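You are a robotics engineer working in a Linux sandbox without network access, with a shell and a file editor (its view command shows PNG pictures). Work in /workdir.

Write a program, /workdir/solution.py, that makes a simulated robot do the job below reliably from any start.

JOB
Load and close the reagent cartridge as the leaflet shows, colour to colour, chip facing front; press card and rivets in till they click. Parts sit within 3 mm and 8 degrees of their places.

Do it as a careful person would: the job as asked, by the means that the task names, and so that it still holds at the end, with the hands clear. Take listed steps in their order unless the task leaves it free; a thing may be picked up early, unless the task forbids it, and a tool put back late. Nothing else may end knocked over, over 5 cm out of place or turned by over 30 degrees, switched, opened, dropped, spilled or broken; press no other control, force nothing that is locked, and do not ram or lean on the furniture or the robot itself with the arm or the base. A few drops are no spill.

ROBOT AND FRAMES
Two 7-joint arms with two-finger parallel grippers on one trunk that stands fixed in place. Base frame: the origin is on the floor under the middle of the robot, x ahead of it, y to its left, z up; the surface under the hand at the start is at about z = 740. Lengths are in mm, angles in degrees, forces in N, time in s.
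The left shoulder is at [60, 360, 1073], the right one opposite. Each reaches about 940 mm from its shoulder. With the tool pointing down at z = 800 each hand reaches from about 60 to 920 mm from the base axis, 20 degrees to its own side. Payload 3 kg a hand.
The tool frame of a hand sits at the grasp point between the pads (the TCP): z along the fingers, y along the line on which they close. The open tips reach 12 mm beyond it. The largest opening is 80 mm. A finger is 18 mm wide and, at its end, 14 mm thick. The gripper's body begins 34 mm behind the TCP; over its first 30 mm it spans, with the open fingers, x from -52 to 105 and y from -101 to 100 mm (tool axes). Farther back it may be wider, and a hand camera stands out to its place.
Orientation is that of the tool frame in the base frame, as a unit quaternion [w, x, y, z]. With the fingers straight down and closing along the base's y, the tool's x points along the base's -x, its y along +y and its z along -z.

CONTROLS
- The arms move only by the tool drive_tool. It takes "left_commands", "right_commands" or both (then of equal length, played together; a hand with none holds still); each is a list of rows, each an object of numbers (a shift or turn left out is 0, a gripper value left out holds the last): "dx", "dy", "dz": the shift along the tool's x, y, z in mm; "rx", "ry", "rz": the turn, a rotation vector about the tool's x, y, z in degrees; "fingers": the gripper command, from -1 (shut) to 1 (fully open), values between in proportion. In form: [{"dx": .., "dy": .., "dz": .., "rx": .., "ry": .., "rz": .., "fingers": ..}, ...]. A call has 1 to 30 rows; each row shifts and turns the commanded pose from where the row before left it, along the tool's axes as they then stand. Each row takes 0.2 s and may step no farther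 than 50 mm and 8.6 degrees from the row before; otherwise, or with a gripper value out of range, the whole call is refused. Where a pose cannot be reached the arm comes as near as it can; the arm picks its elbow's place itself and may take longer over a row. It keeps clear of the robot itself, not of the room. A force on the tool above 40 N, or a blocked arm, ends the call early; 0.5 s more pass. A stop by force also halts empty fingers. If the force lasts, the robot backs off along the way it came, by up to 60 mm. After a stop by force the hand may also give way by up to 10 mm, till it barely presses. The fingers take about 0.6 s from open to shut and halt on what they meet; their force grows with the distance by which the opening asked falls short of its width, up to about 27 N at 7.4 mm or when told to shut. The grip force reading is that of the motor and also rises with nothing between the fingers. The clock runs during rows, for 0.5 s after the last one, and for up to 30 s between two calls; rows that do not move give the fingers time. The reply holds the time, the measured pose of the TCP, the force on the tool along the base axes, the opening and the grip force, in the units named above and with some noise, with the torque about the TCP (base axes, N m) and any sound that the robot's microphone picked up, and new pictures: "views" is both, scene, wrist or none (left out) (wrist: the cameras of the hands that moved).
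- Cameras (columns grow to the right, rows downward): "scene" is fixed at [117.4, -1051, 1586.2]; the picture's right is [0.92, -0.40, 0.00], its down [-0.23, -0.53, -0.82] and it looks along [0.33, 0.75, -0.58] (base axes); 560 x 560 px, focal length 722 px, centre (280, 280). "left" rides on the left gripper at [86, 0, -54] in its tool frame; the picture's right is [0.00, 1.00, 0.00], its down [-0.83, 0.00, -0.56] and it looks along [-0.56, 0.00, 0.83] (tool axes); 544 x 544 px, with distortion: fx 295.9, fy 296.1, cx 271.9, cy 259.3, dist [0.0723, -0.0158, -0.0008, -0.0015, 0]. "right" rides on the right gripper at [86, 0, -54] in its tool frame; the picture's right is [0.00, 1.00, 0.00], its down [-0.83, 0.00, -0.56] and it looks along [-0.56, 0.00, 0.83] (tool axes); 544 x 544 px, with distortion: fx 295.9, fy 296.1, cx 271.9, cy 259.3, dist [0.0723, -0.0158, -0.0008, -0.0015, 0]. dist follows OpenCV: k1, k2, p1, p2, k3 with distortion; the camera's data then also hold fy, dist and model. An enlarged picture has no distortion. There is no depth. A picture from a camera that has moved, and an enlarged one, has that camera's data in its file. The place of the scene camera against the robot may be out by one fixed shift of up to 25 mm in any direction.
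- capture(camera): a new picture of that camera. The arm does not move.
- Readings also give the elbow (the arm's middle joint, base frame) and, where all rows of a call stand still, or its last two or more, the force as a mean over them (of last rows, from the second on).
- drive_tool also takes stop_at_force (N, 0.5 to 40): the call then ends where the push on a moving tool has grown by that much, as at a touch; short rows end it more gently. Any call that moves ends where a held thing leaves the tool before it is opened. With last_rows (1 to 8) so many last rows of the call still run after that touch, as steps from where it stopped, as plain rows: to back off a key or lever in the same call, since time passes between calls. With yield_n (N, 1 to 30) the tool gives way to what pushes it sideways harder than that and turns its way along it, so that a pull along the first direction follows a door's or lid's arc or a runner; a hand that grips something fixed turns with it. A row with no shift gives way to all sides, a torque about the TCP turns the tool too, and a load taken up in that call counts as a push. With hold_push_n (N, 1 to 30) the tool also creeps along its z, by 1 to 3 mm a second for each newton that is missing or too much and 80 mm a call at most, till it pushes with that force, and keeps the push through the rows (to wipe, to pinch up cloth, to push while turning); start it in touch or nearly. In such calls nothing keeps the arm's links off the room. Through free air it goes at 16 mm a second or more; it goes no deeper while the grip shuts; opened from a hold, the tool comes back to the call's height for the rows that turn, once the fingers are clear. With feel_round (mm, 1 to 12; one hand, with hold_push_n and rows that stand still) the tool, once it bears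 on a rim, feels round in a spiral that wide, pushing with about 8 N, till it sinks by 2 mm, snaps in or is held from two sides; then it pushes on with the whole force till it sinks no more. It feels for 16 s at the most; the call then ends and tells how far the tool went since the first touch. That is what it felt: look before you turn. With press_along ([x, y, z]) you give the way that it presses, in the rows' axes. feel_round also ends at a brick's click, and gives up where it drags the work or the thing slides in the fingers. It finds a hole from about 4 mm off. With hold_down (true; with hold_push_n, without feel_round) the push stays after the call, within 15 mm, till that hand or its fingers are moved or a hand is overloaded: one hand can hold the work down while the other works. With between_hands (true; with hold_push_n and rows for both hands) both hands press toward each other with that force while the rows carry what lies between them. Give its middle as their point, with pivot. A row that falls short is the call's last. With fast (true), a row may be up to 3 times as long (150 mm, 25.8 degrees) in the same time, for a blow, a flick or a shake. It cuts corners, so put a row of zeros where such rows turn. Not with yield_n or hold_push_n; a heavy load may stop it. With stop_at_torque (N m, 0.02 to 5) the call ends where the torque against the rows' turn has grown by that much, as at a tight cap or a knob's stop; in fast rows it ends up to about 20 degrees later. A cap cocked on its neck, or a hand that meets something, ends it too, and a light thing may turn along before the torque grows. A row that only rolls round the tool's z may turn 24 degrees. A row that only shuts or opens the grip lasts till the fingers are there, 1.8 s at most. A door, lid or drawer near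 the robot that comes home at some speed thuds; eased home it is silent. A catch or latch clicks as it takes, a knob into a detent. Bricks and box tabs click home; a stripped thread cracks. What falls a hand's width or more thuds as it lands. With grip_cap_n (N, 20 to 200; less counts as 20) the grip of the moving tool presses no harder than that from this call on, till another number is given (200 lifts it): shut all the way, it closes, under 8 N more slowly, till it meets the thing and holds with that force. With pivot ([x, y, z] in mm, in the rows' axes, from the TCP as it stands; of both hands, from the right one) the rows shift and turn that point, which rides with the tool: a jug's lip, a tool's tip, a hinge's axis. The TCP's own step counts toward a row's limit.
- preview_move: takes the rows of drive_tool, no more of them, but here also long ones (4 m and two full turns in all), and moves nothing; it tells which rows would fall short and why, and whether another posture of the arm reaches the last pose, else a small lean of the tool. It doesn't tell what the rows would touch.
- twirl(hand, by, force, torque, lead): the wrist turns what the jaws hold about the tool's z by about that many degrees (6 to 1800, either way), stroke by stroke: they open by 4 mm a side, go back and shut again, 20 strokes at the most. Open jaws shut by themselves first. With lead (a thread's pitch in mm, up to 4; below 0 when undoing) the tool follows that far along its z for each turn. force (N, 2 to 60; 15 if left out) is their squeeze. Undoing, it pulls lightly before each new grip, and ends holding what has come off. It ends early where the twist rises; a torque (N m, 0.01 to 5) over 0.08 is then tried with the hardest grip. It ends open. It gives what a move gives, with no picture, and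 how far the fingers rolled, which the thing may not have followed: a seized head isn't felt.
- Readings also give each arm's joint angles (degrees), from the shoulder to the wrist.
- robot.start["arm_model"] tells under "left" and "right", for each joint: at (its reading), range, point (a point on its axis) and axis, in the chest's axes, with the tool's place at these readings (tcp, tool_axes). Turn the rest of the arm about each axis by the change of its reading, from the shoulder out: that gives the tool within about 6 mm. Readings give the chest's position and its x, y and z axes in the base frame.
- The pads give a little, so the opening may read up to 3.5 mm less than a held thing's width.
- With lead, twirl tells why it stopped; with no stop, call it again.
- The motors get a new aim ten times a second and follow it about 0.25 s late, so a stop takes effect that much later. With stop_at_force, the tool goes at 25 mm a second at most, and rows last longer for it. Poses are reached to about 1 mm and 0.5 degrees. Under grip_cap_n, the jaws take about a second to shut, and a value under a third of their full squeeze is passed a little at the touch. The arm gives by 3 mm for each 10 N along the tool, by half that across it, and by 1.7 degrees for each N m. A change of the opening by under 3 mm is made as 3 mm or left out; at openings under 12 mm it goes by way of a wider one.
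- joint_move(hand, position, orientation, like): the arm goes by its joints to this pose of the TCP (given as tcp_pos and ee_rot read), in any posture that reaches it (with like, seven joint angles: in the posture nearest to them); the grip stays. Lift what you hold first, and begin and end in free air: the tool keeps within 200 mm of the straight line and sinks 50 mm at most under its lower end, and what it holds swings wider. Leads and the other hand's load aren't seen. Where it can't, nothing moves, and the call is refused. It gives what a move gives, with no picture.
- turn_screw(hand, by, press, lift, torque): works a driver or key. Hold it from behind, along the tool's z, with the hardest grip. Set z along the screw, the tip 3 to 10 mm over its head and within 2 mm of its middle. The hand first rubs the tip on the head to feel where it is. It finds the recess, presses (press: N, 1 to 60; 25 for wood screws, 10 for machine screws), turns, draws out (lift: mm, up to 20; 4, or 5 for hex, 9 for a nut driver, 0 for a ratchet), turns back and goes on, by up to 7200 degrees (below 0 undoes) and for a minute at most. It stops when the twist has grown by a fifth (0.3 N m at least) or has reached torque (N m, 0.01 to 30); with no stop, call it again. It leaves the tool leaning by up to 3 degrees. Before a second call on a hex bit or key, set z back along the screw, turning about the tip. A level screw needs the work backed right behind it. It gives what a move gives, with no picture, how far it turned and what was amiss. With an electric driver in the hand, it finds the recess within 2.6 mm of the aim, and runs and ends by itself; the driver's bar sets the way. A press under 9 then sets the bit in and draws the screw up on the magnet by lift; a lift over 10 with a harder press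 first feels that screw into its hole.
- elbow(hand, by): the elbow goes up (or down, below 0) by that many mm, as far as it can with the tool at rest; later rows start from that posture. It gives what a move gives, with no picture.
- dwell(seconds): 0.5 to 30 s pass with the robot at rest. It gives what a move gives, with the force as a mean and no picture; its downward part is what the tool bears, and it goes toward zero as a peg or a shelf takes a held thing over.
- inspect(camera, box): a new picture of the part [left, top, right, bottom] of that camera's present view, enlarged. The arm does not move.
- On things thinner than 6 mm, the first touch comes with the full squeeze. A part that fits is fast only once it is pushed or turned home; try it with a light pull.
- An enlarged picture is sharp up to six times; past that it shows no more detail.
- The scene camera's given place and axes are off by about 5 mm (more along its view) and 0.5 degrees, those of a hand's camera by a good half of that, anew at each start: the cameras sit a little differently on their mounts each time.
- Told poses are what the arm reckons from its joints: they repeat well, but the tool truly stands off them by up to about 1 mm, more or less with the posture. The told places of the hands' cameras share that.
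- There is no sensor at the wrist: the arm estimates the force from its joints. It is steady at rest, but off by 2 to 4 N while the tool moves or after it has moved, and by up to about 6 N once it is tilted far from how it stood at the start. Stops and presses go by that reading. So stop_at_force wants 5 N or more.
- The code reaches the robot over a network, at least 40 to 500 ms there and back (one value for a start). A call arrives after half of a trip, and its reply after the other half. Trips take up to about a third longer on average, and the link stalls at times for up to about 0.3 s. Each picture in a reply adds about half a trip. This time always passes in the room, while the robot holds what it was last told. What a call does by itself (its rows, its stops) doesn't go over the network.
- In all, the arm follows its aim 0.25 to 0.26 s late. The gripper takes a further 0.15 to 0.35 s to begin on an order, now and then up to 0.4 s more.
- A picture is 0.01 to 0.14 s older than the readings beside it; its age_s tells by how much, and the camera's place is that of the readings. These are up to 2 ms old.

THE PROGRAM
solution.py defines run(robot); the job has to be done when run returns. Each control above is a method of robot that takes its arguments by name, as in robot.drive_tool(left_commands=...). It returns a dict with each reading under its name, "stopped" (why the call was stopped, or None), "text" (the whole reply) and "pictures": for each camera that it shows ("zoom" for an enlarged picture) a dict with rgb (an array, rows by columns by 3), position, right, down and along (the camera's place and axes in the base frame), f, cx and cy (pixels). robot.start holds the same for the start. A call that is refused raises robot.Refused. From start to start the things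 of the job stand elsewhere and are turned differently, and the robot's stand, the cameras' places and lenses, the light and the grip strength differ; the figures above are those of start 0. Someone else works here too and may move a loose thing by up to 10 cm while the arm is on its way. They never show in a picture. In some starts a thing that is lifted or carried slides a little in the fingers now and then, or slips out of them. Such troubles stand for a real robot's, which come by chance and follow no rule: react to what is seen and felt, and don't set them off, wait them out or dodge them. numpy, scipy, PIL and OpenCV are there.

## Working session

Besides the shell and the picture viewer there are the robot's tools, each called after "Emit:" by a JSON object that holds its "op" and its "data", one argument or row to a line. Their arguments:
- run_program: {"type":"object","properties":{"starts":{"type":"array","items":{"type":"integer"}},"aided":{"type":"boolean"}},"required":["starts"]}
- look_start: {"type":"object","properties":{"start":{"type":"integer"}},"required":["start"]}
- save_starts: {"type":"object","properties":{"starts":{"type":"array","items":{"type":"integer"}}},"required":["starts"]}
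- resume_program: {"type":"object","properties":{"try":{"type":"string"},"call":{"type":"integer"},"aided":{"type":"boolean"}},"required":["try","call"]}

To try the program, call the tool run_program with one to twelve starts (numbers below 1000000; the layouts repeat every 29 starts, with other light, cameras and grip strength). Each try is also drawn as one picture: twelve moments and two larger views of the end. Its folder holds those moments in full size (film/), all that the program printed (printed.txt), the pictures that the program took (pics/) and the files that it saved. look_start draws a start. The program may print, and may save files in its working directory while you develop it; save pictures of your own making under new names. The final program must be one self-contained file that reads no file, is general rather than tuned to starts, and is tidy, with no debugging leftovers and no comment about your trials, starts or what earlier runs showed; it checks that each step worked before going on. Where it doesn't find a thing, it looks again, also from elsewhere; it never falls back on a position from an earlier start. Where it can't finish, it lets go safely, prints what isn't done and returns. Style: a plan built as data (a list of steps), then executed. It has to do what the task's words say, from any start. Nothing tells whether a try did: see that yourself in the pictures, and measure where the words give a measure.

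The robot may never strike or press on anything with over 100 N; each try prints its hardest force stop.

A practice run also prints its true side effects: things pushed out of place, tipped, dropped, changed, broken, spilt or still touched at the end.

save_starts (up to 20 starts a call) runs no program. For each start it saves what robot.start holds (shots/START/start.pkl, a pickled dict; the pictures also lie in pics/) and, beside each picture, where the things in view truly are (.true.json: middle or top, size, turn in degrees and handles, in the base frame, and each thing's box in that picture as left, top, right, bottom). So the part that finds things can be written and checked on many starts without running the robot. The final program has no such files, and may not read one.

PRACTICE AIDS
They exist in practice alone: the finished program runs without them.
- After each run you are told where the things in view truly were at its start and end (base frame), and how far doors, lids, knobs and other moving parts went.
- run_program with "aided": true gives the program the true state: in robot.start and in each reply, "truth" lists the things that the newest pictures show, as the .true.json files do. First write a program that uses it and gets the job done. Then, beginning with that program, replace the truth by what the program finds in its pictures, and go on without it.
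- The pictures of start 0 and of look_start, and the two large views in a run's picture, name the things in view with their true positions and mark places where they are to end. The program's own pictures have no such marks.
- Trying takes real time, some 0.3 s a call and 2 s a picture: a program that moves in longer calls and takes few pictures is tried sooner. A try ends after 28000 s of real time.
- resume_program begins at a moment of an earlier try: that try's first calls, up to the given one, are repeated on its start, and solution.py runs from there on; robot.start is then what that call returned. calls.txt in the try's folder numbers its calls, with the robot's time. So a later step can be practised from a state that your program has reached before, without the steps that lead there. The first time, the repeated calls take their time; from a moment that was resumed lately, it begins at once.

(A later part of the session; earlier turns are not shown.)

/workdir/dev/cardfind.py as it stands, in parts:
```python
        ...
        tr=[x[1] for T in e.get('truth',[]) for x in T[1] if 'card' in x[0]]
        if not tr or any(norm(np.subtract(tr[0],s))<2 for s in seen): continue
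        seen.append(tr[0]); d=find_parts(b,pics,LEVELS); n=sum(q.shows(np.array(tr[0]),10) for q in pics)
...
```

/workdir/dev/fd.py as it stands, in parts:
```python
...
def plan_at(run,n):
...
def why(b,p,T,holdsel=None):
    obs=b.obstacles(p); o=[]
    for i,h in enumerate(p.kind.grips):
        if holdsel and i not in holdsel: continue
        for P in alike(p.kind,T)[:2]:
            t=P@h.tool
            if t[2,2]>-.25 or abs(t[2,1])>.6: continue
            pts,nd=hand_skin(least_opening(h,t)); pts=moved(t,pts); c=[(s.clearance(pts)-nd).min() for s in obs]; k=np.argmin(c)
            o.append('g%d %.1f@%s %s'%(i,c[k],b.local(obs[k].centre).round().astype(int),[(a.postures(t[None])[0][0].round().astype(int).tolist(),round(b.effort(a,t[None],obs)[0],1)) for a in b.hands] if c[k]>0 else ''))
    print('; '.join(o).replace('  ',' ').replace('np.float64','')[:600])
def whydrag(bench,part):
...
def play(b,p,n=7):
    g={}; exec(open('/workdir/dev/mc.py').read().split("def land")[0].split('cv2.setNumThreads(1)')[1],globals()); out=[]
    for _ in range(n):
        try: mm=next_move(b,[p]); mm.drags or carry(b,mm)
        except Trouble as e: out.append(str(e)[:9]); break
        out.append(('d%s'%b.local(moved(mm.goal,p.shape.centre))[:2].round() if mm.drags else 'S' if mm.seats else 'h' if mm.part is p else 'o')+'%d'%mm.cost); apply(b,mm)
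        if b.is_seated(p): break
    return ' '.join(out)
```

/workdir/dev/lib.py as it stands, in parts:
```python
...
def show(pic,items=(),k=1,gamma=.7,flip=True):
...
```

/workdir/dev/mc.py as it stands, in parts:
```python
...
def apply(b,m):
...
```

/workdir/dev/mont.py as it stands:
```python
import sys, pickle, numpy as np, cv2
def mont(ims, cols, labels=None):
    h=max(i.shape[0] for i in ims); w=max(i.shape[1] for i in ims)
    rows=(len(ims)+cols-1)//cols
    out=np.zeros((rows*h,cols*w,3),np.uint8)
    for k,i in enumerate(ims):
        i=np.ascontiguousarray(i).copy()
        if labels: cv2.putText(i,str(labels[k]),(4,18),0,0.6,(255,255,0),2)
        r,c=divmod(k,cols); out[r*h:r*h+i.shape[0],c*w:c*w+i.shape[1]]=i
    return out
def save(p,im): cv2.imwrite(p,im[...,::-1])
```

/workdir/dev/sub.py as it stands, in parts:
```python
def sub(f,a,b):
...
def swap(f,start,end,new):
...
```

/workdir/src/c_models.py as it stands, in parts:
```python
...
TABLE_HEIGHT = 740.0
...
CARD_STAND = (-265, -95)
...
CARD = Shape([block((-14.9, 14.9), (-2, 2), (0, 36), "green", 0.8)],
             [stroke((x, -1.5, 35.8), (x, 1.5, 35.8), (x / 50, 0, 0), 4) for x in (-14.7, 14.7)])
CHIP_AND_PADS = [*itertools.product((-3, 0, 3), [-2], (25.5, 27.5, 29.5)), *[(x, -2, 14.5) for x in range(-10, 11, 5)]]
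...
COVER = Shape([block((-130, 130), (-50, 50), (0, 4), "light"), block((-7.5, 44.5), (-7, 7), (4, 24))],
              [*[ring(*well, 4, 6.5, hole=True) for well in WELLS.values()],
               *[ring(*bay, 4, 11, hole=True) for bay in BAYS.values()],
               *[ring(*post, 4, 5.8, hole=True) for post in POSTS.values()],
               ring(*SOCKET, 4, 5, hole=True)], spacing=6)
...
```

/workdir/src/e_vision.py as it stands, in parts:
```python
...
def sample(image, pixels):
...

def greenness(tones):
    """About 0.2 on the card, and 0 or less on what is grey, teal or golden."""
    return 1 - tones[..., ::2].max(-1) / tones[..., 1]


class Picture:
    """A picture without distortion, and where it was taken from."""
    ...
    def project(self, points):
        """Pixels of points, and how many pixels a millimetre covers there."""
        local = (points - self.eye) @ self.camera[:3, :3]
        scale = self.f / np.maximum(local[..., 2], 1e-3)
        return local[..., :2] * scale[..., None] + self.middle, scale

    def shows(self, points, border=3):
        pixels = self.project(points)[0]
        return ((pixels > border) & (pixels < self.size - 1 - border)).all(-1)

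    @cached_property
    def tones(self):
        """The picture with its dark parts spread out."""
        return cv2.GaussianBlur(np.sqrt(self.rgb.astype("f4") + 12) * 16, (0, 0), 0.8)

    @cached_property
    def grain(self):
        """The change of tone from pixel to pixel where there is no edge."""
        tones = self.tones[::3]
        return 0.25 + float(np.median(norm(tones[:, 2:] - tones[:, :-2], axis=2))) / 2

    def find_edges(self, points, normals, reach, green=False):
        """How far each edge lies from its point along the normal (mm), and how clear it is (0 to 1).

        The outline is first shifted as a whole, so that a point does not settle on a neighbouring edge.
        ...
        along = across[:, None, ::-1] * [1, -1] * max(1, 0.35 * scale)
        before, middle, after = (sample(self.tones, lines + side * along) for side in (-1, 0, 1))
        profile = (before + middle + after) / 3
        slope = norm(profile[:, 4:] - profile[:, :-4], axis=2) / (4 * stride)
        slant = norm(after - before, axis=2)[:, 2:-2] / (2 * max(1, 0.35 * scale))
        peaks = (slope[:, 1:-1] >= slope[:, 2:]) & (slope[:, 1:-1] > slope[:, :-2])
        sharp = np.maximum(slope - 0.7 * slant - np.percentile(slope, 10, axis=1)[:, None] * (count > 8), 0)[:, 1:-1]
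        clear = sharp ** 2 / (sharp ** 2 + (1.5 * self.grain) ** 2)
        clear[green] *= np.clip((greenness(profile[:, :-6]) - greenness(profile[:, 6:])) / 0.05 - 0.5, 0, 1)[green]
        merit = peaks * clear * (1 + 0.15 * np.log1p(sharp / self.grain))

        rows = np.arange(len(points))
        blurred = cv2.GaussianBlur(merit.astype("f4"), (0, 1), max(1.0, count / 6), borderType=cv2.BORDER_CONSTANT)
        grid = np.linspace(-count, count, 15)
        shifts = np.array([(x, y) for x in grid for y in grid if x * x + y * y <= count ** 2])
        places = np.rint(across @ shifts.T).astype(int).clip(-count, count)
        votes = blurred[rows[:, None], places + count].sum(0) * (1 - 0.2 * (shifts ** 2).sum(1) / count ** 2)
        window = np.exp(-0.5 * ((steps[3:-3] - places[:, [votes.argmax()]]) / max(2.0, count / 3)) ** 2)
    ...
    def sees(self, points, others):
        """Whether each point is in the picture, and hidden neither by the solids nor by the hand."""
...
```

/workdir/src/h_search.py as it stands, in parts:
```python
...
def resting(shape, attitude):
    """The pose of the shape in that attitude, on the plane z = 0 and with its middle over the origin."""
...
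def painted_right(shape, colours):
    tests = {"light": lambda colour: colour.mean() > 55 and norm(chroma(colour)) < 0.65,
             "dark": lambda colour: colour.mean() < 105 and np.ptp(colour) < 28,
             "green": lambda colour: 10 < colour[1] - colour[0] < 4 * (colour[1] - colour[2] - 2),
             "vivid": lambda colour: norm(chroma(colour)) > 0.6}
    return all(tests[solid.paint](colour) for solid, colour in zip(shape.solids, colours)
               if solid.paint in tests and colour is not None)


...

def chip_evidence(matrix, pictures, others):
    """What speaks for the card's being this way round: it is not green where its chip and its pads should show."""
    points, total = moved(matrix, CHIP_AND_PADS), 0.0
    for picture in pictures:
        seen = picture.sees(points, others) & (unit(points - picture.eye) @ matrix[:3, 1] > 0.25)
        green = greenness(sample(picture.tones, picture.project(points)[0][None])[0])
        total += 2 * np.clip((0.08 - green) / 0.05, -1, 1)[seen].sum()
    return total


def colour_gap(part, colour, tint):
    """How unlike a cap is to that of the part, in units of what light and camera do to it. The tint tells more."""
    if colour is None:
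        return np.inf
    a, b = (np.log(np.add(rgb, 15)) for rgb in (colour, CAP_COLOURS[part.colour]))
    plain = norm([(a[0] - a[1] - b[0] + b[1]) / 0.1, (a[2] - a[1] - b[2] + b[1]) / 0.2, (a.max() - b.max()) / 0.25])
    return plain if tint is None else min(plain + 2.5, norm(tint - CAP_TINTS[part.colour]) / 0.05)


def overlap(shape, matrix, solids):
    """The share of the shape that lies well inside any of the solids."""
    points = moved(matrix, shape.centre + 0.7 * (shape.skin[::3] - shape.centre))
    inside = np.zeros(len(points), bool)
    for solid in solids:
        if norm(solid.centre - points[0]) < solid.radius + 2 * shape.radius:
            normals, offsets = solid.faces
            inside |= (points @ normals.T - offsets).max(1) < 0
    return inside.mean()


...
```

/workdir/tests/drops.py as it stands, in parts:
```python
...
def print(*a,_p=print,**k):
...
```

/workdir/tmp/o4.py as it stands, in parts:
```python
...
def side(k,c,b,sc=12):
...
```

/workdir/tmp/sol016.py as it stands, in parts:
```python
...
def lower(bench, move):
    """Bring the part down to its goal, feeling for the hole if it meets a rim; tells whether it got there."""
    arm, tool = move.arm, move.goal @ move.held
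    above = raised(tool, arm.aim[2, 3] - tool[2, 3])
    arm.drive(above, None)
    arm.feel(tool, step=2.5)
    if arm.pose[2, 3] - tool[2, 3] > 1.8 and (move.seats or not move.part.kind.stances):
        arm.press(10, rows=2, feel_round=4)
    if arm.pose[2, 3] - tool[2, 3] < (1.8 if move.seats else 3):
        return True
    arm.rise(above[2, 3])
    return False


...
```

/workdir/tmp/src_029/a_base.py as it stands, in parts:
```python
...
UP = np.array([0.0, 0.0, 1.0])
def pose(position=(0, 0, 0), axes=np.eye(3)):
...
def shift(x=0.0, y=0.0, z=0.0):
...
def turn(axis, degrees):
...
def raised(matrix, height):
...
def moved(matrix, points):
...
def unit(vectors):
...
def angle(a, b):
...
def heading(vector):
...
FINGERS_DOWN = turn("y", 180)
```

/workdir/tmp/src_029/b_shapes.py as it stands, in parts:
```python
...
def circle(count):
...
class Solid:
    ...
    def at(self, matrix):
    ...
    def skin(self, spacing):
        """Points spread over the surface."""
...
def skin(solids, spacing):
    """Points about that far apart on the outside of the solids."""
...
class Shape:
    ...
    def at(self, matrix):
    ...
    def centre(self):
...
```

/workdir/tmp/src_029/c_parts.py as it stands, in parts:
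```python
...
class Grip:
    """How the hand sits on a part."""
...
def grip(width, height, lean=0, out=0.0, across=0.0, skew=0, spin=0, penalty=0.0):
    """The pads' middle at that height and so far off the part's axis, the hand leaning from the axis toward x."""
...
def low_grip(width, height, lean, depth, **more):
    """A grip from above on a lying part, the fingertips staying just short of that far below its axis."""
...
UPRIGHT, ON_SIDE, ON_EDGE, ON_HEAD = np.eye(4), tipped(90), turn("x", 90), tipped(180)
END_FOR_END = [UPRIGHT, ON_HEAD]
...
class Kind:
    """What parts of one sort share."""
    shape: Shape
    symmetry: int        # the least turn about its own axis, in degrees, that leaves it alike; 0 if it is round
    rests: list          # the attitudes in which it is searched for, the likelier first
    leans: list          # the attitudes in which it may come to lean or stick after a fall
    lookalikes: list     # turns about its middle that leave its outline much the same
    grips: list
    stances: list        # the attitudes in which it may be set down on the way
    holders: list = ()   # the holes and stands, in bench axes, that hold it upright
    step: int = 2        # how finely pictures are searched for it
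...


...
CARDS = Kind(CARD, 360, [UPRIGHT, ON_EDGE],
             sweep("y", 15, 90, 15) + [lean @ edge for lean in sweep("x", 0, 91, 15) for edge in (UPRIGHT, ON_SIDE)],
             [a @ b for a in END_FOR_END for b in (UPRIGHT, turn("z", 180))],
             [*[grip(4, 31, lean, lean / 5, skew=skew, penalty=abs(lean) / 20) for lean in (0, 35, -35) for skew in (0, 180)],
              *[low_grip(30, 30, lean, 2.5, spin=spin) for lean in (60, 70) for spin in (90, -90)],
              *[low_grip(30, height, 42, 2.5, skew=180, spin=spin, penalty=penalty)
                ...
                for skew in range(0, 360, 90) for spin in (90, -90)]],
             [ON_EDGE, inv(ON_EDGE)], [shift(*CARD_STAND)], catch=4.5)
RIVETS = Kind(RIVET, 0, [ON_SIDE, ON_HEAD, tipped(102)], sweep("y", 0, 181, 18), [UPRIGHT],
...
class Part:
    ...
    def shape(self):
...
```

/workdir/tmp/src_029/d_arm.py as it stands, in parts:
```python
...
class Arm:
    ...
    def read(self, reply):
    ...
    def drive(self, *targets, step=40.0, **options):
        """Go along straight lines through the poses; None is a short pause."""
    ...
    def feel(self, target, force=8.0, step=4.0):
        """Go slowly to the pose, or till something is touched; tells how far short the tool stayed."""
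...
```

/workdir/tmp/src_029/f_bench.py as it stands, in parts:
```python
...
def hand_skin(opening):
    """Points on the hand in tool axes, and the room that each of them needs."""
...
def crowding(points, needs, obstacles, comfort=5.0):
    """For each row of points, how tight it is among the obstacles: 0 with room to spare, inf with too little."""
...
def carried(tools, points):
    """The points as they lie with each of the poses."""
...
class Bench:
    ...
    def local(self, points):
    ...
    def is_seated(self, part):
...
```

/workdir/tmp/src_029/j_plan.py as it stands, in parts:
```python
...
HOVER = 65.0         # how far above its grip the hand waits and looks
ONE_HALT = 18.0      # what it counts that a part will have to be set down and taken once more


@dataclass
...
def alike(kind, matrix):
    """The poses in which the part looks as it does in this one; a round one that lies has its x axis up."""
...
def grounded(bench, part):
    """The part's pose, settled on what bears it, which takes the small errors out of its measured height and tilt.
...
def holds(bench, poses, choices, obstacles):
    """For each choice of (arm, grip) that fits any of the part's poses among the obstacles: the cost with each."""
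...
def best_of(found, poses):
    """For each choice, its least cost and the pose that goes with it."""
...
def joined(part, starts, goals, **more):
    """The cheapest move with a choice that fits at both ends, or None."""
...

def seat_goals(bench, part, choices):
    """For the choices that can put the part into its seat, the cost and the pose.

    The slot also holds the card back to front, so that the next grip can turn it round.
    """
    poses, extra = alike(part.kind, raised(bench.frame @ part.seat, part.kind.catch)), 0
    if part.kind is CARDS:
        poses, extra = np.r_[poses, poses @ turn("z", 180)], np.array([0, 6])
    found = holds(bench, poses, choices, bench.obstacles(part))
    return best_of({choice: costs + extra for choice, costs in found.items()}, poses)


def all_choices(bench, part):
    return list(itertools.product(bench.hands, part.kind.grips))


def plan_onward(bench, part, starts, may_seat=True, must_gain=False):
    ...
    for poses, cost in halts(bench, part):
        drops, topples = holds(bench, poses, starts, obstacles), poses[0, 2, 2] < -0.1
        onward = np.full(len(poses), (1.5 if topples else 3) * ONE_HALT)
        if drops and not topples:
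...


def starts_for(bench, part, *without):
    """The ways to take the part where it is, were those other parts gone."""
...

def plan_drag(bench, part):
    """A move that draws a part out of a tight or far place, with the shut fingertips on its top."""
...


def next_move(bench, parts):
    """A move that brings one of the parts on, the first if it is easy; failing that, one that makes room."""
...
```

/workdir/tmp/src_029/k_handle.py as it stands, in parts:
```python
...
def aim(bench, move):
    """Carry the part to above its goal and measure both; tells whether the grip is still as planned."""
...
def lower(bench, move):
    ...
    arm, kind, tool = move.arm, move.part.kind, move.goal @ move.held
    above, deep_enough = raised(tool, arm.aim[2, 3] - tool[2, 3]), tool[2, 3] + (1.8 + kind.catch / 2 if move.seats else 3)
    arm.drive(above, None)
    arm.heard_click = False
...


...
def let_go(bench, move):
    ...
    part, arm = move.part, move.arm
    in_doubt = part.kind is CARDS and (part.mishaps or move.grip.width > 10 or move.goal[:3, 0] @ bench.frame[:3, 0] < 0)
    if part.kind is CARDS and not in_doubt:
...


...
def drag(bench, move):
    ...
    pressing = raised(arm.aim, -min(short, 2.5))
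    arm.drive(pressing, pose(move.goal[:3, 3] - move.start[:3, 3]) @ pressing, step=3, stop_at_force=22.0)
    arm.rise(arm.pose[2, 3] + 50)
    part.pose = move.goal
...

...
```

```bash
cd /workdir && export OMP_NUM_THREADS=1 OPENBLAS_NUM_THREADS=1; cat > tmp/e.py <<'E'
exec(open('/workdir/dev/sub.py').read())
sub('e_vision.py','''def greenness(tones):
    """About 0.2 on the card, and 0 or less on what is grey, teal or golden."""
    return 1 - tones[..., ::2].max(-1) / tones[..., 1]


''','')
sub('e_vision.py','''    @cached_property
    def grain(self):''','''    @cached_property
    def greens(self):
        """By how much each pixel is more green than red or blue."""
        return cv2.blur(self.rgb[..., 1].astype("f4") - self.rgb[..., ::2].max(2), (3, 3))

    @cached_property
    def grain(self):''')
sub('e_vision.py','''        clear[green] *= np.clip((greenness(profile[:, :-6]) - greenness(profile[:, 6:])) / 0.05 - 0.5, 0, 1)[green]
''','''        if np.any(green):
            inside, outside = (sample(self.greens, lines[:, 3:-3] + side * scale * across[:, None]) for side in (-1.5, 1.5))
            clear[green] *= np.clip((inside - 1.5 * np.maximum(outside, 0)) / 4, 0, 1)[green]
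''')
swap('h_search.py','def chip_evidence','def colour_gap','''def chip_evidence(matrix, pictures, others):
    """What speaks for the card's being this way round: it is less green where its chip and its pads should show."""
    marked, plain, total = moved(matrix, CHIP_AND_PADS), moved(matrix, [(-10, -2, 27), (10, -2, 27)]), 0.0
    for picture in pictures:
        seen = picture.sees(marked, others) & (unit(marked - picture.eye) @ matrix[:3, 1] > 0.25)
        there, beside = (sample(picture.greens, picture.project(points)[0][None])[0] for points in (marked, plain))
        total += 2 * np.clip(2.5 - 4 * there / max(beside.max(), 4), -1, 1)[seen].sum()
    return total


''')
sub('h_search.py','''"green": lambda colour: 10 < colour[1] - colour[0] < 4 * (colour[1] - colour[2] - 2),''','''"green": lambda colour: 10 < colour[1] - colour[0] < 4 * (colour[1] - colour[2] - 2),''')
E
cat dev/sub.py; python3 tmp/e.py; grep -n "def colour_gap" src/h_search.py; sed -i "s/if not tr or any(norm(np.subtract(tr\[0\],s))<2 for s in seen): continue/if not tr or any(norm(np.subtract(tr[0],s))<(60 if run=='025_start3' else 2) for s in seen): continue/; s/front %s up %s ev %s'%(norm(p.middle-tr\[0\]),.*\[(round/%s %s'%(norm(p.middle-tr[0]),(-p.pose[:3,1]@b.frame[:3,:3]).round().astype(int)[1:],[(round/; s/\[:3\])$/[:2])/" dev/cardfind.py; python3 dev/cardfind.py | sed 's/\. / /g; s/  */ /g'
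```

```text
def sub(f,a,b):
    f='/workdir/src/'+f if '/' not in f else f
    s=open(f).read(); assert s.count(a)==1,(f,a,s.count(a)); open(f,'w').write(s.replace(a,b))
def swap(f,start,end,new):
    "replace from the text start up to (not including) the text end; end None = to the end of the file"
    f='/workdir/src/'+f; s=open(f).read(); assert s.count(start)==1,(f,start,s.count(start)); i=s.index(start); j=len(s) if end is None else s.index(end,i+1)
    open(f,'w').write(s[:i]+new+s[j:])
140:def colour_gap(part, colour, tint):
0 02512 289 [-250 -38 1.] 2 err 0.4 [0 1] [(112, 0.86), (53, 0.86)]
1 02512 347 [-283 4 1.] 2 err 1.6 [0 1] [(100, 0.88), (44, 0.87)]
2 02512 368 [-40 -38 43.] 2 err 1.1 [-1 0] [(54, 0.82), (26, 0.81)]
3 02513 757 [-264 -94 18.] 2 err 0.7 [-1 0] [(82, 0.83), (27, 0.84)]
4 02521 385 [-266 -32 3.] 2 err 1.9 [0 1] [(104, 0.85), (47, 0.83)]
5 02521 405 [-41 -38 44.] 2 err 1.6 [-1 0] [(55, 0.83), (28, 0.83)]
6 02522 394 [-240 -83 15.] 2 err 3.1 [1 0] [(18, 0.71), (18, 0.7)]
7 02522 412 [-216 -74 2.] 2 err 1.2 [0 1] [(103, 0.86), (50, 0.85)]
8 02522 481 [-242 -60 2.] 2 err 1.2 [0 1] [(116, 0.89), (60, 0.88)]
9 02522 503 [-259 20 2.] 2 err 1.0 [0 1] [(113, 0.88), (59, 0.89)]
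10 02522 518 [-286 11 2.] 2 err 1.0 [0 1] [(114, 0.88), (59, 0.89)]
11 02522 533 [-333 15 2.] 2 err 1.1 [0 1] [(114, 0.82), (59, 0.83)]
12 02522 557 [-41 -39 43.] 2 err 1.0 [-1 0] [(54, 0.81), (27, 0.82)]
13 02526 276 [-264 -125 2.] 2 err 1.1 [ 0 -1] [(57, 0.86), (57, 0.86)]
14 02526 317 [263 39 2.] 2 err 2.3 [ 0 -1] [(53, 0.88), (51, 0.87)]
15 02526 339 [-42 -36 48.] 2 err 2.0 [1 0] [(23, 0.75), (22, 0.73)]
16 0253 433 [-238 -62 1.] 2 err 1.4 [0 1] [(90, 0.84), (34, 0.85)]
17 0253 454 [-440 -199 -7.] 2 err 1.0 [0 1] [(109, 0.82), (52, 0.81)]
18 0253 598 [-380 -216 -7.] 2 err 2.1 [ 0 -1] [(36, 0.87), (34, 0.85)]
19 0256 326 [-266 -107 8.] 2 err 1.3 [0 1] [(47, 0.52), (19, 0.57)]
20 0256 377 [ -33 -179 6.] 2 err 1.3 [0 1] [(113, 0.81), (59, 0.82)]
21 0256 403 [ -44 -204 4.] 2 err 0.9 [0 1] [(107, 0.77), (53, 0.78)]
22 0256 417 [ -56 -204 4.] 2 err 0.7 [0 1] [(108, 0.77), (53, 0.78)]
23 0256 454 [-42 -38 43.] 2 err 0.2 [-1 0] [(62, 0.88), (36, 0.89)]
24 02819 515 [-266 -96 22.] 2 NONE
25 02825 292 [-265 -94 17.] 2 err 1.6 [-1 0] [(50, 0.8), (24, 0.82)]
26 02837 871 [-264 -94 18.] 2 err 1.3 [-1 0] [(25, 0.84), (24, 0.83)]
27 02837 900 [-267 -92 22.] 2 NONE
28 02838 459 [-229 -111 17.] 2 err 0.9 [-1 0] [(26, 0.76), (26, 0.72)]
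29 02839 302 [-106 -84 18.] 2 err 0.6 [-1 0] [(38, 0.81), (38, 0.81)]
30 02839 326 [-43 -38 44.] 2 err 0.8 [-1 0] [(52, 0.79), (25, 0.8)]
31 02919 442 [-43 -60 5.] 2 err 0.6 [0 1] [(90, 0.7), (32, 0.67)]
32 02919 526 [-301 20 2.] 2 err 1.4 [0 1] [(95, 0.79), (41, 0.79)]
33 02919 553 [-43 -39 44.] 2 err 2.4 [-1 0] [(31, 0.69), (17, 0.67)]
34 02930 394 [-146 -79 1.] 2 err 1.7 [ 0 -1] [(41, 0.83), (39, 0.81)]
35 02930 423 [-147 -74 1.] 1 NONE
36 02930 453 [-171 -49 1.] 2 err 2.5 [ 0 -1] [(37, 0.81), (36, 0.8)]
37 02930 625 [-168 -62 1.] 2 err 1.3 [ 0 -1] [(50, 0.85), (48, 0.84)]
38 02933 486 [-64 -67 5.] 2 err 1.0 [0 1] [(110, 0.79), (54, 0.78)]
39 02933 515 [-60 -68 5.] 2 err 1.2 [0 1] [(96, 0.68), (41, 0.69)]
40 02933 529 [-54 -74 3.] 2 err 2.2 [0 1] [(99, 0.83), (42, 0.82)]
41 02933 552 [-441 -200 -5.] 2 err 1.0 [0 1] [(120, 0.85), (64, 0.85)]
42 02933 578 [-42 -39 44.] 2 err 1.3 [-1 0] [(39, 0.71), (26, 0.75)]
43 02937 503 [-47 -38 42.] 2 err 8.3 [1 0] [(10, 0.56), (10, 0.55)]
44 02937 552 [-41 -38 44.] 2 err 0.6 [-1 0] [(47, 0.86), (28, 0.85)]
45 02943 366 [-105 -130 6.] 2 NONE
46 02943 546 [-42 -39 46.] 2 err 2.0 [1 0] [(23, 0.7), (19, 0.71)]
47 02943 591 [-155 -45 6.] 1 err 19.6 [0 0] [(23, 0.78), (22, 0.77)]
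48 02943 629 [-163 -40 2.] 2 err 1.0 [ 0 -1] [(53, 0.85), (53, 0.82)]
49 02943 653 [-42 -38 38.] 2 err 0.9 [1 0] [(23, 0.79), (22, 0.79)]
50 02943 674 [-42 -38 43.] 2 NONE
51 02986 309 [-24 -57 6.] 2 err 2.4 [0 1] [(100, 0.72), (45, 0.72)]
```

```bash
cd /workdir && export OMP_NUM_THREADS=1 OPENBLAS_NUM_THREADS=1; cat > tmp/e.py <<'E'
exec(open('/workdir/dev/sub.py').read())
sub('h_search.py','''    points = moved(matrix, shape.centre + 0.7 * (shape.skin[::3] - shape.centre))
''','''    core = (shape.skin[::3] - shape.centre) * np.clip(1 - 4 / np.ptp(shape.corners, axis=0), 0, 0.7)
    points = moved(matrix, shape.centre + core)
''')
E
python3 tmp/e.py; python3 dev/cardfind.py 029_start43 | head -1; for f in runs/02[3-9]*/trace.txt; do awk '/ MOVE /{on=($5=="rivet" && /SEAT/)} on&&/lower True/{gsub(/[][]/," "); printf "%s ",$7}' $f; done | tr ' ' '\n' | sort -n | tr '\n' ' '; cat dev/mc.py
```

```text
0 02943 366 [-105. -130.    6.] 2 err 0.7 [ 0 -1] [(43, 0.9), (41, 0.87)]
-2.9 -2.1 -2.1 -2. -1.8 -1.5 -1.5 -1.5 -1. -0.8 -0.8 -0.8 -0.8 -0.7 -0.7 -0.7 -0.7 -0.6 -0.6 -0.6 -0.5 -0.5 -0.5 -0.5 -0.5 -0.5 -0.4 -0.4 -0.4 -0.4 -0.4 -0.4 -0.4 -0.4 -0.4 -0.4 -0.4 -0.3 -0.3 -0.3 -0.3 -0.3 -0.3 -0.3 -0.3 -0.2 -0.2 -0.2 -0.2 -0.2 -0.2 -0.2 -0.2 -0.2 -0.2 -0.2 -0.1 -0.1 -0.1 -0.1 -0.1 -0.1 -0.1 -0.1 -0.1 -0. -0. -0. 0. 0. 0. 0. 0. 0. 0.1 0.1 0.1 0.1 0.1 0.1 0.1 0.2 0.2 0.2 0.2 0.2 0.2 0.2 0.2 0.2 0.2 0.2 0.3 0.3 0.3 0.3 0.3 0.3 0.3 0.3 0.3 0.3 0.4 0.4 0.4 0.4 0.5 0.5 0.5 0.5 0.5 0.5 0.5 0.5 0.5 0.6 0.6 0.6 0.6 0.6 0.6 0.6 0.7 0.7 0.8 0.8 0.8 0.9 1. "kinematic Monte Carlo of drops: mc.py seed count"
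exec(open('/workdir/dev/lib.py').read())
from multiprocessing import Pool
import copy
cv2.setNumThreads(1)
def put(arm,T): arm.aim=arm.pose=T; arm.joints=arm.postures(T[None])[0][0]
def carry(b,m):
    m.held=m.grip.tool; put(m.arm,raised(m.start@m.held,MARGIN)); m.arm.width=m.grip.width; keep=m.part.pose; m.part.pose=None
    foot=moved(m.goal,m.part.shape.corners)[:,2].min(); tool=raised(m.goal@m.held,b.point(0,0,POST_TOP)[2]-foot if m.seats else 0)
    if m.seats: tool=pose(-36*tool[:3,2]*[1,1,0])@tool
    try: return b.free_route(m.arm,raised(tool,MARGIN),load_of(m))
    finally: m.part.pose=keep
def apply(b,m):
    for a in b.arms: a.parked=a is not m.arm
    p=m.part; p.dragged+=m.drags; p.pose=raised(m.goal,-p.kind.catch) if m.seats and b.misfit(Part('',p.kind,p.seat,pose=m.goal))[2]<20 else m.goal
    if not m.seats and -.5<m.goal[2,2]<-.1 and not m.drags:
        z=moved(m.goal,p.shape.corners)[:,2].min(); p.pose=pose(p.middle*[1,1,0]+[0,0,z])@turn('z',heading(m.goal[:3,2])+180)@resting(p.shape,ON_SIDE)
def land(b,p,at,rng):
    obs=b.obstacles(p); k=p.kind
    rests={TANKS:[UPRIGHT]*4+[ON_SIDE]*4+[ON_EDGE],VIALS:[UPRIGHT]+[tipped(88.5)]*4,TUBES:[tipped(88.5)],CARDS:[ON_EDGE,inv(ON_EDGE)],RIVETS:[ON_SIDE]*6+[ON_HEAD],COVERS:[UPRIGHT]}[k]
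    for n in range(200):
        xy=at[:2]+rng.normal(0,14+n/2,2); yaw=rng.uniform(0,360) if k is not COVERS else heading(p.pose[:,0])+rng.normal(0,8)
        z=b.floor(np.r_[xy,0],obs)
        if z<700 or z>815: continue
        T=shift(*xy,z)@turn('z',yaw)@resting(p.shape,rests[rng.integers(len(rests))])
        if np.isfinite(crowding(moved(T,p.shape.skin)[None],-.3,obs))[0]: return T
def job(a):
    s,seed,rate=a; rng=np.random.default_rng([s,seed]); b,P=load_parts(s); del P; out=[]
    order=[p for p in b.parts if p.pose is not None and abs(b.local(p.middle)[0])<130 and b.local(p.middle)[1]>55]
    for p in order:
        m=plan_move(b,p,False)
        if m: apply(b,m)
    for group in (b.parts[:3],b.parts[3:7],b.parts[7:11],b.parts[11:13],b.parts[13:14],b.parts[14:]):
        for n in range(14):
            left=[p for p in group if p.pose is not None and not b.is_seated(p)]
            if not left: break
            try: m=next_move(b,left); t=time.time(); R=None if m.drags else carry(b,m); t=time.time()-t
            except Trouble as e: out.append(('BASE',s,str(e))); break
            if R is not None:
                p=m.part; foot=(carried(R,load_of(m))[...,2].min(1)-748); bad=~np.isfinite(m.arm.postures(R)[1])
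                out.append(('route',s,p.name,len(R),foot.round().astype(int).tolist(),int(bad.sum()),round(t,2)))
                if rng.random()<rate*(3 if p.kind in(CARDS,TUBES) else 1):
                    keep=[q.pose for q in b.parts]; i=int(min(rng.uniform(0,1),rng.uniform(0,1.3))*len(R)); T=land(b,p,moved(R[i]@inv(m.held),p.shape.centre),rng)
                    if T is not None:
                        p.pose=T; state=[q.pose for q in b.parts]; steps=''; res='loop'
                        for _ in range(8):
                            try: mm=next_move(b,[p]); mm.drags or carry(b,mm)
                            except Trouble as e: res=str(e)[:14]; break
                            steps+='d' if mm.drags else 'S' if mm.seats else 'h' if mm.part is p else 'o'; apply(b,mm)
                            if b.is_seated(p): res='ok'; break
                        out.append(('drop',s,p.name,res,steps,b.local(moved(T,p.shape.centre)).round().astype(int).tolist(),round(angle(T[:3,2],UP)),round(heading(b.frame[:3,:3].T@T[:3,2])),state))
                    for q,k in zip(b.parts,keep): q.pose=k; q.dragged=0
            apply(b,m)
    return out
if __name__=='__main__':
    seed,count,rate=int(sys.argv[1]),int(sys.argv[2]),float(sys.argv[3]); L=list(map(int,sys.argv[4:])) or [0,1,2,4,5,8,11,14,16,18,20,23,28]; allr=[]
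    with Pool(2) as pool:
        for r in pool.imap_unordered(job,[(s,seed+i,rate) for i in range(count) for s in L]): allr+=r; pickle.dump(allr,open('/workdir/tmp/mc.pkl','wb'))
```

```bash
cd /workdir && export OMP_NUM_THREADS=1 OPENBLAS_NUM_THREADS=1; cat > tmp/e.py <<'E'
exec(open('/workdir/dev/sub.py').read())
sub('k_handle.py','''    above, deep_enough = raised(tool, arm.aim[2, 3] - tool[2, 3]), tool[2, 3] + (1.8 + kind.catch / 2 if move.seats else 3)
''','''    above = raised(tool, arm.aim[2, 3] - tool[2, 3])
    deep_enough = tool[2, 3] + (1.8 if move.seats and not kind.catch else 2.9)
''')
sub('k_handle.py','(part.mishaps or move.grip.width > 10 or move.goal[:3, 0] @ bench.frame[:3, 0] < 0)','(part.mishaps or move.grip.width > 10)')
sub('c_parts.py','''[ON_EDGE, inv(ON_EDGE)], [shift(*CARD_STAND)]''','''[ON_EDGE, inv(ON_EDGE), *(turn("x", -18) @ END_FOR_END)], [shift(*CARD_STAND)]''')
sub('c_parts.py','# the attitudes in which it may be set down on the way','# the attitudes in which it may be set down on the way; from a slanting one it topples')
swap('j_plan.py','def seat_goals','def all_choices','''def seat_goals(bench, part, choices):
    """For the choices that can put the part into its seat, the cost and the pose.

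    The card's back does not show which end is its top, so it goes in only from the front.
    """
    poses = alike(part.kind, raised(bench.frame @ part.seat, part.kind.catch))
    choices = [(arm, hold) for arm, hold in choices if part.kind is not CARDS or hold.tool[1, 2] > -0.3]
    return best_of(holds(bench, poses, choices, bench.obstacles(part)), poses)


''')
sub('j_plan.py','''poses[0, 2, 2] < -0.1
        onward = np.full(len(poses), (1.5 if topples else 3) * ONE_HALT)''','''abs(poses[0, 2, :3]).max() < 0.99
        onward = np.full(len(poses), (3 if not topples else 0.5 if part.kind is CARDS else 1.5) * ONE_HALT)''')
swap('j_plan.py','def plan_drag','def next_move','''def touches(bench, part, start):
    """The best few ways to lay the shut fingertips on the part: on the middle of its top, or toward one side."""
    points = moved(start, part.shape.skin)
    top = points[points[:, 2] > points[:, 2].max() - 3]
    sides = np.argsort(top @ bench.frame[:3, :3] @ circle(4).T, axis=0)[:1 + len(top) // 3]
    spots = [(top.mean(0), 0), *[(point, 2) for point in top[sides].mean(0)]]
    tips = [Grip(inv(start) @ pose(point, bench.frame[:3, :3]) @ turn("z", yaw) @ turn("y", lean) @ FINGERS_DOWN
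                 @ shift(-x, -y, -12), 0, penalty + norm([lean / 2, x, y]) / 10)
            for lean, x in ((0, 0), (0, -7), (0, 7), (15, 5), (25, -9), (45, -9), (65, -9), (-25, 9))
            for point, penalty in spots for y in (0, -10, 10) for yaw in np.arange(0, 360, 22.5)]
    found = best_of(holds(bench, start[None], list(itertools.product(bench.hands, tips)), bench.obstacles(part)), [start])
    return dict(sorted(found.items(), key=lambda item: item[1][0] + item[0][1].penalty)[:10])


def plan_drag(bench, part):
    """A move that draws a part out of a tight or far place, if need be shoving loose things aside with it."""
    start, obstacles = grounded(bench, part), bench.obstacles(part)
    fixed = bench.obstacles(*[other for other in bench.parts if other is part or not bench.is_seated(other)])
    starts = touches(bench, part, start)
    lengths = np.arange(8, 129, 8)
    ways = lengths[:, None, None] * circle(16) @ bench.frame[:3, :3].T
    poses = np.array([pose(way) @ start for way in ways.reshape(-1, 3)])

    def worst_so_far(values):
        return np.maximum.accumulate(values.reshape(ways.shape[:2])).ravel()

    stuck, bumps = (np.isinf(worst_so_far(crowding(carried(poses, part.shape.skin), -1.5, solids)))
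                    for solids in (fixed, obstacles))
    first, middles = moved(start, part.shape.centre), carried(poses, part.shape.centre[None])[:, 0]
    costs = 7 + 8 * part.dragged + lengths.repeat(16) * (1 / 30 + 0.25 * bumps + 1.5 * stuck)
    sound = np.isin(lengths, (16, 32, 48, 72, 96, 128)).repeat(16) & (costs < costs.min() + 50)
    sound &= bench.local(1.5 * middles - 0.5 * first)[:, 1] > min(-245, bench.local(first)[1])
    onward = np.where(sound, 30 + (norm(middles - HANDY, axis=1) - norm(first - HANDY)) / 20, np.inf)
    for spin in inv(start) @ alike(part.kind, start)[:2]:
        for which, solids in ((sound & ~bumps, obstacles), (sound & bumps, fixed)):
            found = holds(bench, poses[which] @ spin, all_choices(bench, part), solids) if which.any() else {}
            onward[which] = np.min([onward[which], *[row + 3 * hold.penalty for (_, hold), row in found.items()]], axis=0)
    goals = {choice: worst_so_far(row) + costs + onward for choice, row in holds(bench, poses, starts, obstacles).items()}
    return joined(part, starts, best_of(goals, poses), drags=True)


''')
sub('j_plan.py','''taken once more
''','''taken once more
HANDY = np.array([500, 0, TABLE_HEIGHT])     # a place that both hands reach with ease
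''')
sub('k_handle.py','''    arm.drive(pressing, pose(move.goal[:3, 3] - move.start[:3, 3]) @ pressing, step=3, stop_at_force=22.0)
''','''    arm.drive(pressing)
    arm.feel(pose(move.goal[:3, 3] - move.start[:3, 3]) @ pressing, force=12, step=3)
''')
sub('/workdir/dev/mc.py','''    if not m.seats and -.5<m.goal[2,2]<-.1 and not m.drags:''','''    if m.drags:
        c=b.parts[13]; d=unit(m.goal[:3,3]-m.start[:3,3])
        while p is not c and not b.is_seated(c) and np.isinf(crowding(moved(p.pose,p.shape.skin)[None],-1.,COVER.at(c.pose)))[0]: c.pose=pose(2*d)@c.pose
    if p.kind is CARDS:
        if not m.seats and not m.drags and abs(m.goal[2,2])>.5:
            z=moved(m.goal,p.shape.corners)[:,2].min(); d=unit(m.goal[:3,1]*[1,1,0]); p.pose=pose(p.middle*[1,1,0]+[0,0,z]+12*d)@turn('z',heading(d)-90*np.sign(m.goal[2,2]))@resting(p.shape,inv(ON_EDGE))
    elif not m.seats and -.5<m.goal[2,2]<-.1 and not m.drags:''')
E
python3 tmp/e.py; cat > tmp/v.py <<'E'
exec(open('/workdir/dev/lib.py').read())
for run,n in (('029_start86',362),('029_start33',592),('029_start33',504),('029_start30',413),('029_start43',526),('029_start43',619),('029_start43',707)):
    b,ps=plan_at(run,n); p=ps[0]; t=time.time(); print(run,n,p.name,b.local(p.middle).round(),'front z %.1f'%-p.pose[2,1],play(b,p),'%.0fs'%(time.time()-t))
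E
python3 tmp/v.py
```

```text
029_start86 362 chip card [-23. -57.   7.] front z 1.0 d[-29. -72.]17 h26 h13 h14 h14 h14 h14 9s
029_start33 592 library tube [-94. -71.   6.] front z 0.0 d[-107. -100.]22 h9 S2 5s
029_start33 504 chip card [-63. -67.   5.] front z 1.0 d[-52. -78.]13 h10 S2 3s
029_start30 413 chip card [-146.  -80.    1.] front z -1.0 d[-114.  -80.]18 d[-132. -125.]20 d[-148. -125.]24 d[-163. -131.]33 d[-148. -125.]40 d[-163. -131.]49 d[-148. -125.]56 20s
029_start43 526 chip card [-104. -130.    6.] front z -1.0 h20 S3 1s
029_start43 619 chip card [-154.  -44.    5.] front z -1.0 d[-168.  -38.]13 h26 d[ 185. -186.]16 d[ 174. -197.]24 d[ 168. -212.]32 d[ 156. -224.]40 d[ 142. -230.]48 27s
029_start43 707 chip card [-42. -38.  43.] front z 0.0 d[  48. -129.]22 h13 S4 3s
```

```bash
cd /workdir && export OMP_NUM_THREADS=1 OPENBLAS_NUM_THREADS=1; cat >> dev/fd.py <<'E'
def talk(b,p,n=6):
    g={}; exec(open('/workdir/dev/mc.py').read().split("def land")[0].split('cv2.setNumThreads(1)')[1],globals())
    f=lambda D:' '.join('%s%d:%.0f'%(a.name[0],p.kind.grips.index(h),c[0]) for (a,h),c in D.items())
    print(' seat',f(seat_goals(b,p,all_choices(b,p))))
    for _ in range(n):
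        print('  at',b.local(p.middle).round(),'axis',(p.pose[:3,2]@b.frame[:3,:3]).round(1),'fz %.1f'%-p.pose[2,1],'starts',f(starts_for(b,p))[:90],end=' -> ')
        try: mm=next_move(b,[p])
        except Trouble as e: print(e); break
        print('drag' if mm.drags else (mm.arm.name,mm.part.kind.grips.index(mm.grip),'SEAT' if mm.seats else round(angle(mm.goal[:3,2],UP))),round(mm.cost)); apply(b,mm)
        if b.is_seated(p): break
E
cat > tmp/v.py <<'E'
exec(open('/workdir/dev/lib.py').read())
print([(i,round(h.tool[1,2],1),h.penalty) for i,h in enumerate(CARDS.grips)].__repr__().replace('np.float64',''))
for run,n in (('029_start86',362),('029_start30',413),('029_start43',619)):
    b,ps=plan_at(run,n); talk(b,ps[0],4)
E
python3 tmp/v.py
```

```text
[(0, (0.0), 0.0), (1, (0.0), 0.0), (2, (0.0), 1.75), (3, (0.0), 1.75), (4, (0.0), 1.75), (5, (0.0), 1.75), (6, (-0.9), 0.0), (7, (0.9), 0.0), (8, (-0.9), 0.0), (9, (0.9), 0.0), (10, (-0.7), 0.9), (11, (0.7), 0.9), (12, (-0.7), 2), (13, (0.7), 2), (14, (-0.9), 3), (15, (0.9), 3), (16, (-0.7), 3), (17, (0.7), 3), (18, (-1.0), 1.5), (19, (1.0), 1.5), (20, (-1.0), 1.5), (21, (1.0), 1.5), (22, (-1.0), 1.5), (23, (1.0), 1.5), (24, (-1.0), 1.5), (25, (1.0), 1.5)]
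 seat r0:0 r1:0 r2:1
  at [-23. -57.   7.] axis [ 1.   0.2 -0. ] fz 1.0 starts  -> drag 17
  at [-29. -72.   5.] axis [1.  0.2 0. ] fz 1.0 starts r21:1 r25:2 -> ('right', 21, 90) 27
  at [260.  40.   2.] axis [ 0.8 -0.7 -0. ] fz 1.0 starts r7:1 r9:1 r15:4 r19:1 r21:1 r23:2 r25:1 -> ('right', 7, 18) 14
  at [271.  36.   2.] axis [ 0.9 -0.4  0. ] fz 1.0 starts r7:2 r9:1 r11:4 r15:2 r19:1 r21:1 r23:1 r25:2 -> ('right', 7, 18) 14
 seat r0:2 r1:0 r2:1 r7:2 r11:1 r13:1 l0:0 l1:2 l2:2 l4:1 l7:3 l9:5 l11:1 l13:1
  at [-146.  -80.    1.] axis [-0.3 -1.   0. ] fz -1.0 starts  -> drag 19
  at [-114.  -80.    2.] axis [-0.3 -1.  -0. ] fz -1.0 starts  -> drag 21
  at [-132. -125.    2.] axis [-0.3 -1.  -0. ] fz -1.0 starts r6:3 r8:2 l6:3 l8:2 -> drag 25
  at [-148. -125.    2.] axis [-0.3 -1.  -0. ] fz -1.0 starts r6:2 r8:1 l6:3 l8:1 -> drag 33
 seat r0:2 r1:0 r2:1 r7:2 r11:0 r13:0 l0:0 l1:2 l2:1 l4:1 l7:2 l9:5 l11:1 l13:1
  at [-154.  -44.    5.] axis [-0.3 -1.   0. ] fz -1.0 starts  -> drag 14
  at [-168.  -38.    6.] axis [-0.3 -1.  -0. ] fz -1.0 starts l20:1 l24:1 -> ('left', 20, 90) 26
  at [ 200. -180.    2.] axis [-0.8 -0.6 -0. ] fz -1.0 starts r8:2 r10:1 r12:1 r18:1 r20:2 r22:1 r24:1 l6:1 l8:1 l18:1 l20:1 l22:1 l24:1 -> drag 17
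  at [ 185. -186.    2.] axis [-0.8 -0.6 -0. ] fz -1.0 starts r8:3 r10:1 r12:1 r18:1 r20:2 r22:1 r24:1 l6:1 l8:1 l18:1 l20:1 l22:1 l24:1 -> drag 25
```

```bash
cd /workdir && export OMP_NUM_THREADS=1 OPENBLAS_NUM_THREADS=1; cat > tmp/v.py <<'E'
exec(open('/workdir/dev/lib.py').read())
b,ps=plan_at('029_start86',362); p=ps[0]
why(b,p,raised(b.frame@p.seat,4.5),[7,9,11]); print(b.hands[0].limits)
def low(T,h):
    pts,nd=hand_skin(35); z=moved(T@h.tool,pts)[:,2]; return z[nd>1].min().round(1)
for skew in (0,180):
  for height in (30,33,35.5):
    for lean in (30,36,42,48,54,60):
        h=low_grip(30,height,lean,2.5,skew=skew,spin=90)
        print(skew,height,lean,'lying',low(resting(CARD,ON_EDGE),h),'at 0,12,18',*[low(resting(CARD,turn('x',-a)),h) for a in (0,12,18)],end=' | ' if lean%12 else '\n')
E
python3 tmp/v.py
```

```text
g7 6.5@[54 0 18] [([-15, 43, 8, 144, -7, -33, -187], (inf)), ([65, 98, -34, 11, -22, 55, -91], (inf))]; g9 7.2@[-88 -36 55] [([-17, 46, 8, 147, -10, -33, -188], (inf)), ([76, 90, -45, 36, -26, 45, -78], (inf))]; g11 7.2@[-88 -36 55] [([-16, 36, 11, 141, -1, -33, -9], (inf)), ([53, 93, -29, 15, -5, 75, 72], (inf))]
[[-164.  -99. -164.    6. -164.  -33. -209.]
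 [ 164.   99.  164.  174.  164.  179.  119.]]
0 30 30 lying -46.4 at 0,12,18 45.6 28.1 18.9 | 0 30 36 lying -33.9 at 0,12,18 38.3 20.7 11.5
0 30 42 lying -23.2 at 0,12,18 30.9 13.3 4.3 | 0 30 48 lying -12.2 at 0,12,18 23.5 6.1 -2.7
0 30 54 lying -1.0 at 0,12,18 16.1 -0.8 -9.3 | 0 30 60 lying 10.2 at 0,12,18 9.0 -7.4 -15.4
0 33 30 lying -46.4 at 0,12,18 48.6 31.1 21.8 | 0 33 36 lying -33.9 at 0,12,18 41.3 23.6 14.4
0 33 42 lying -23.2 at 0,12,18 33.9 16.2 7.1 | 0 33 48 lying -12.2 at 0,12,18 26.5 9.1 0.2
0 33 54 lying -1.0 at 0,12,18 19.1 2.1 -6.4 | 0 33 60 lying 10.2 at 0,12,18 12.0 -4.4 -12.6
0 35.5 30 lying -46.4 at 0,12,18 51.1 33.5 24.1 | 0 35.5 36 lying -33.9 at 0,12,18 43.8 26.0 16.7
0 35.5 42 lying -23.2 at 0,12,18 36.4 18.7 9.5 | 0 35.5 48 lying -12.2 at 0,12,18 29.0 11.5 2.6
0 35.5 54 lying -1.0 at 0,12,18 21.6 4.6 -4.0 | 0 35.5 60 lying 10.2 at 0,12,18 14.5 -2.0 -10.2
180 30 30 lying -7.7 at 0,12,18 26.9 1.4 -11.4 | 180 30 36 lying -0.3 at 0,12,18 15.4 -9.7 -22.1
180 30 42 lying 7.2 at 0,12,18 4.1 -20.3 -34.4 | 180 30 48 lying 14.6 at 0,12,18 -6.9 -32.5 -46.9
180 30 54 lying 21.8 at 0,12,18 -17.5 -45.1 -58.7 | 180 30 60 lying 28.9 at 0,12,18 -29.7 -56.8 -69.4
180 33 30 lying -7.7 at 0,12,18 29.9 4.3 -8.6 | 180 33 36 lying -0.3 at 0,12,18 18.4 -6.8 -19.3
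180 33 42 lying 7.2 at 0,12,18 7.1 -17.4 -31.5 | 180 33 48 lying 14.6 at 0,12,18 -3.9 -29.6 -44.1
180 33 54 lying 21.8 at 0,12,18 -14.5 -42.1 -55.8 | 180 33 60 lying 28.9 at 0,12,18 -26.7 -53.8 -66.6
180 35.5 30 lying -7.7 at 0,12,18 32.4 6.8 -6.2 | 180 35.5 36 lying -0.3 at 0,12,18 20.9 -4.3 -16.9
180 35.5 42 lying 7.2 at 0,12,18 9.6 -15.0 -29.1 | 180 35.5 48 lying 14.6 at 0,12,18 -1.4 -27.1 -41.7
180 35.5 54 lying 21.8 at 0,12,18 -12.0 -39.7 -53.4 | 180 35.5 60 lying 28.9 at 0,12,18 -24.2 -51.4 -64.2
```

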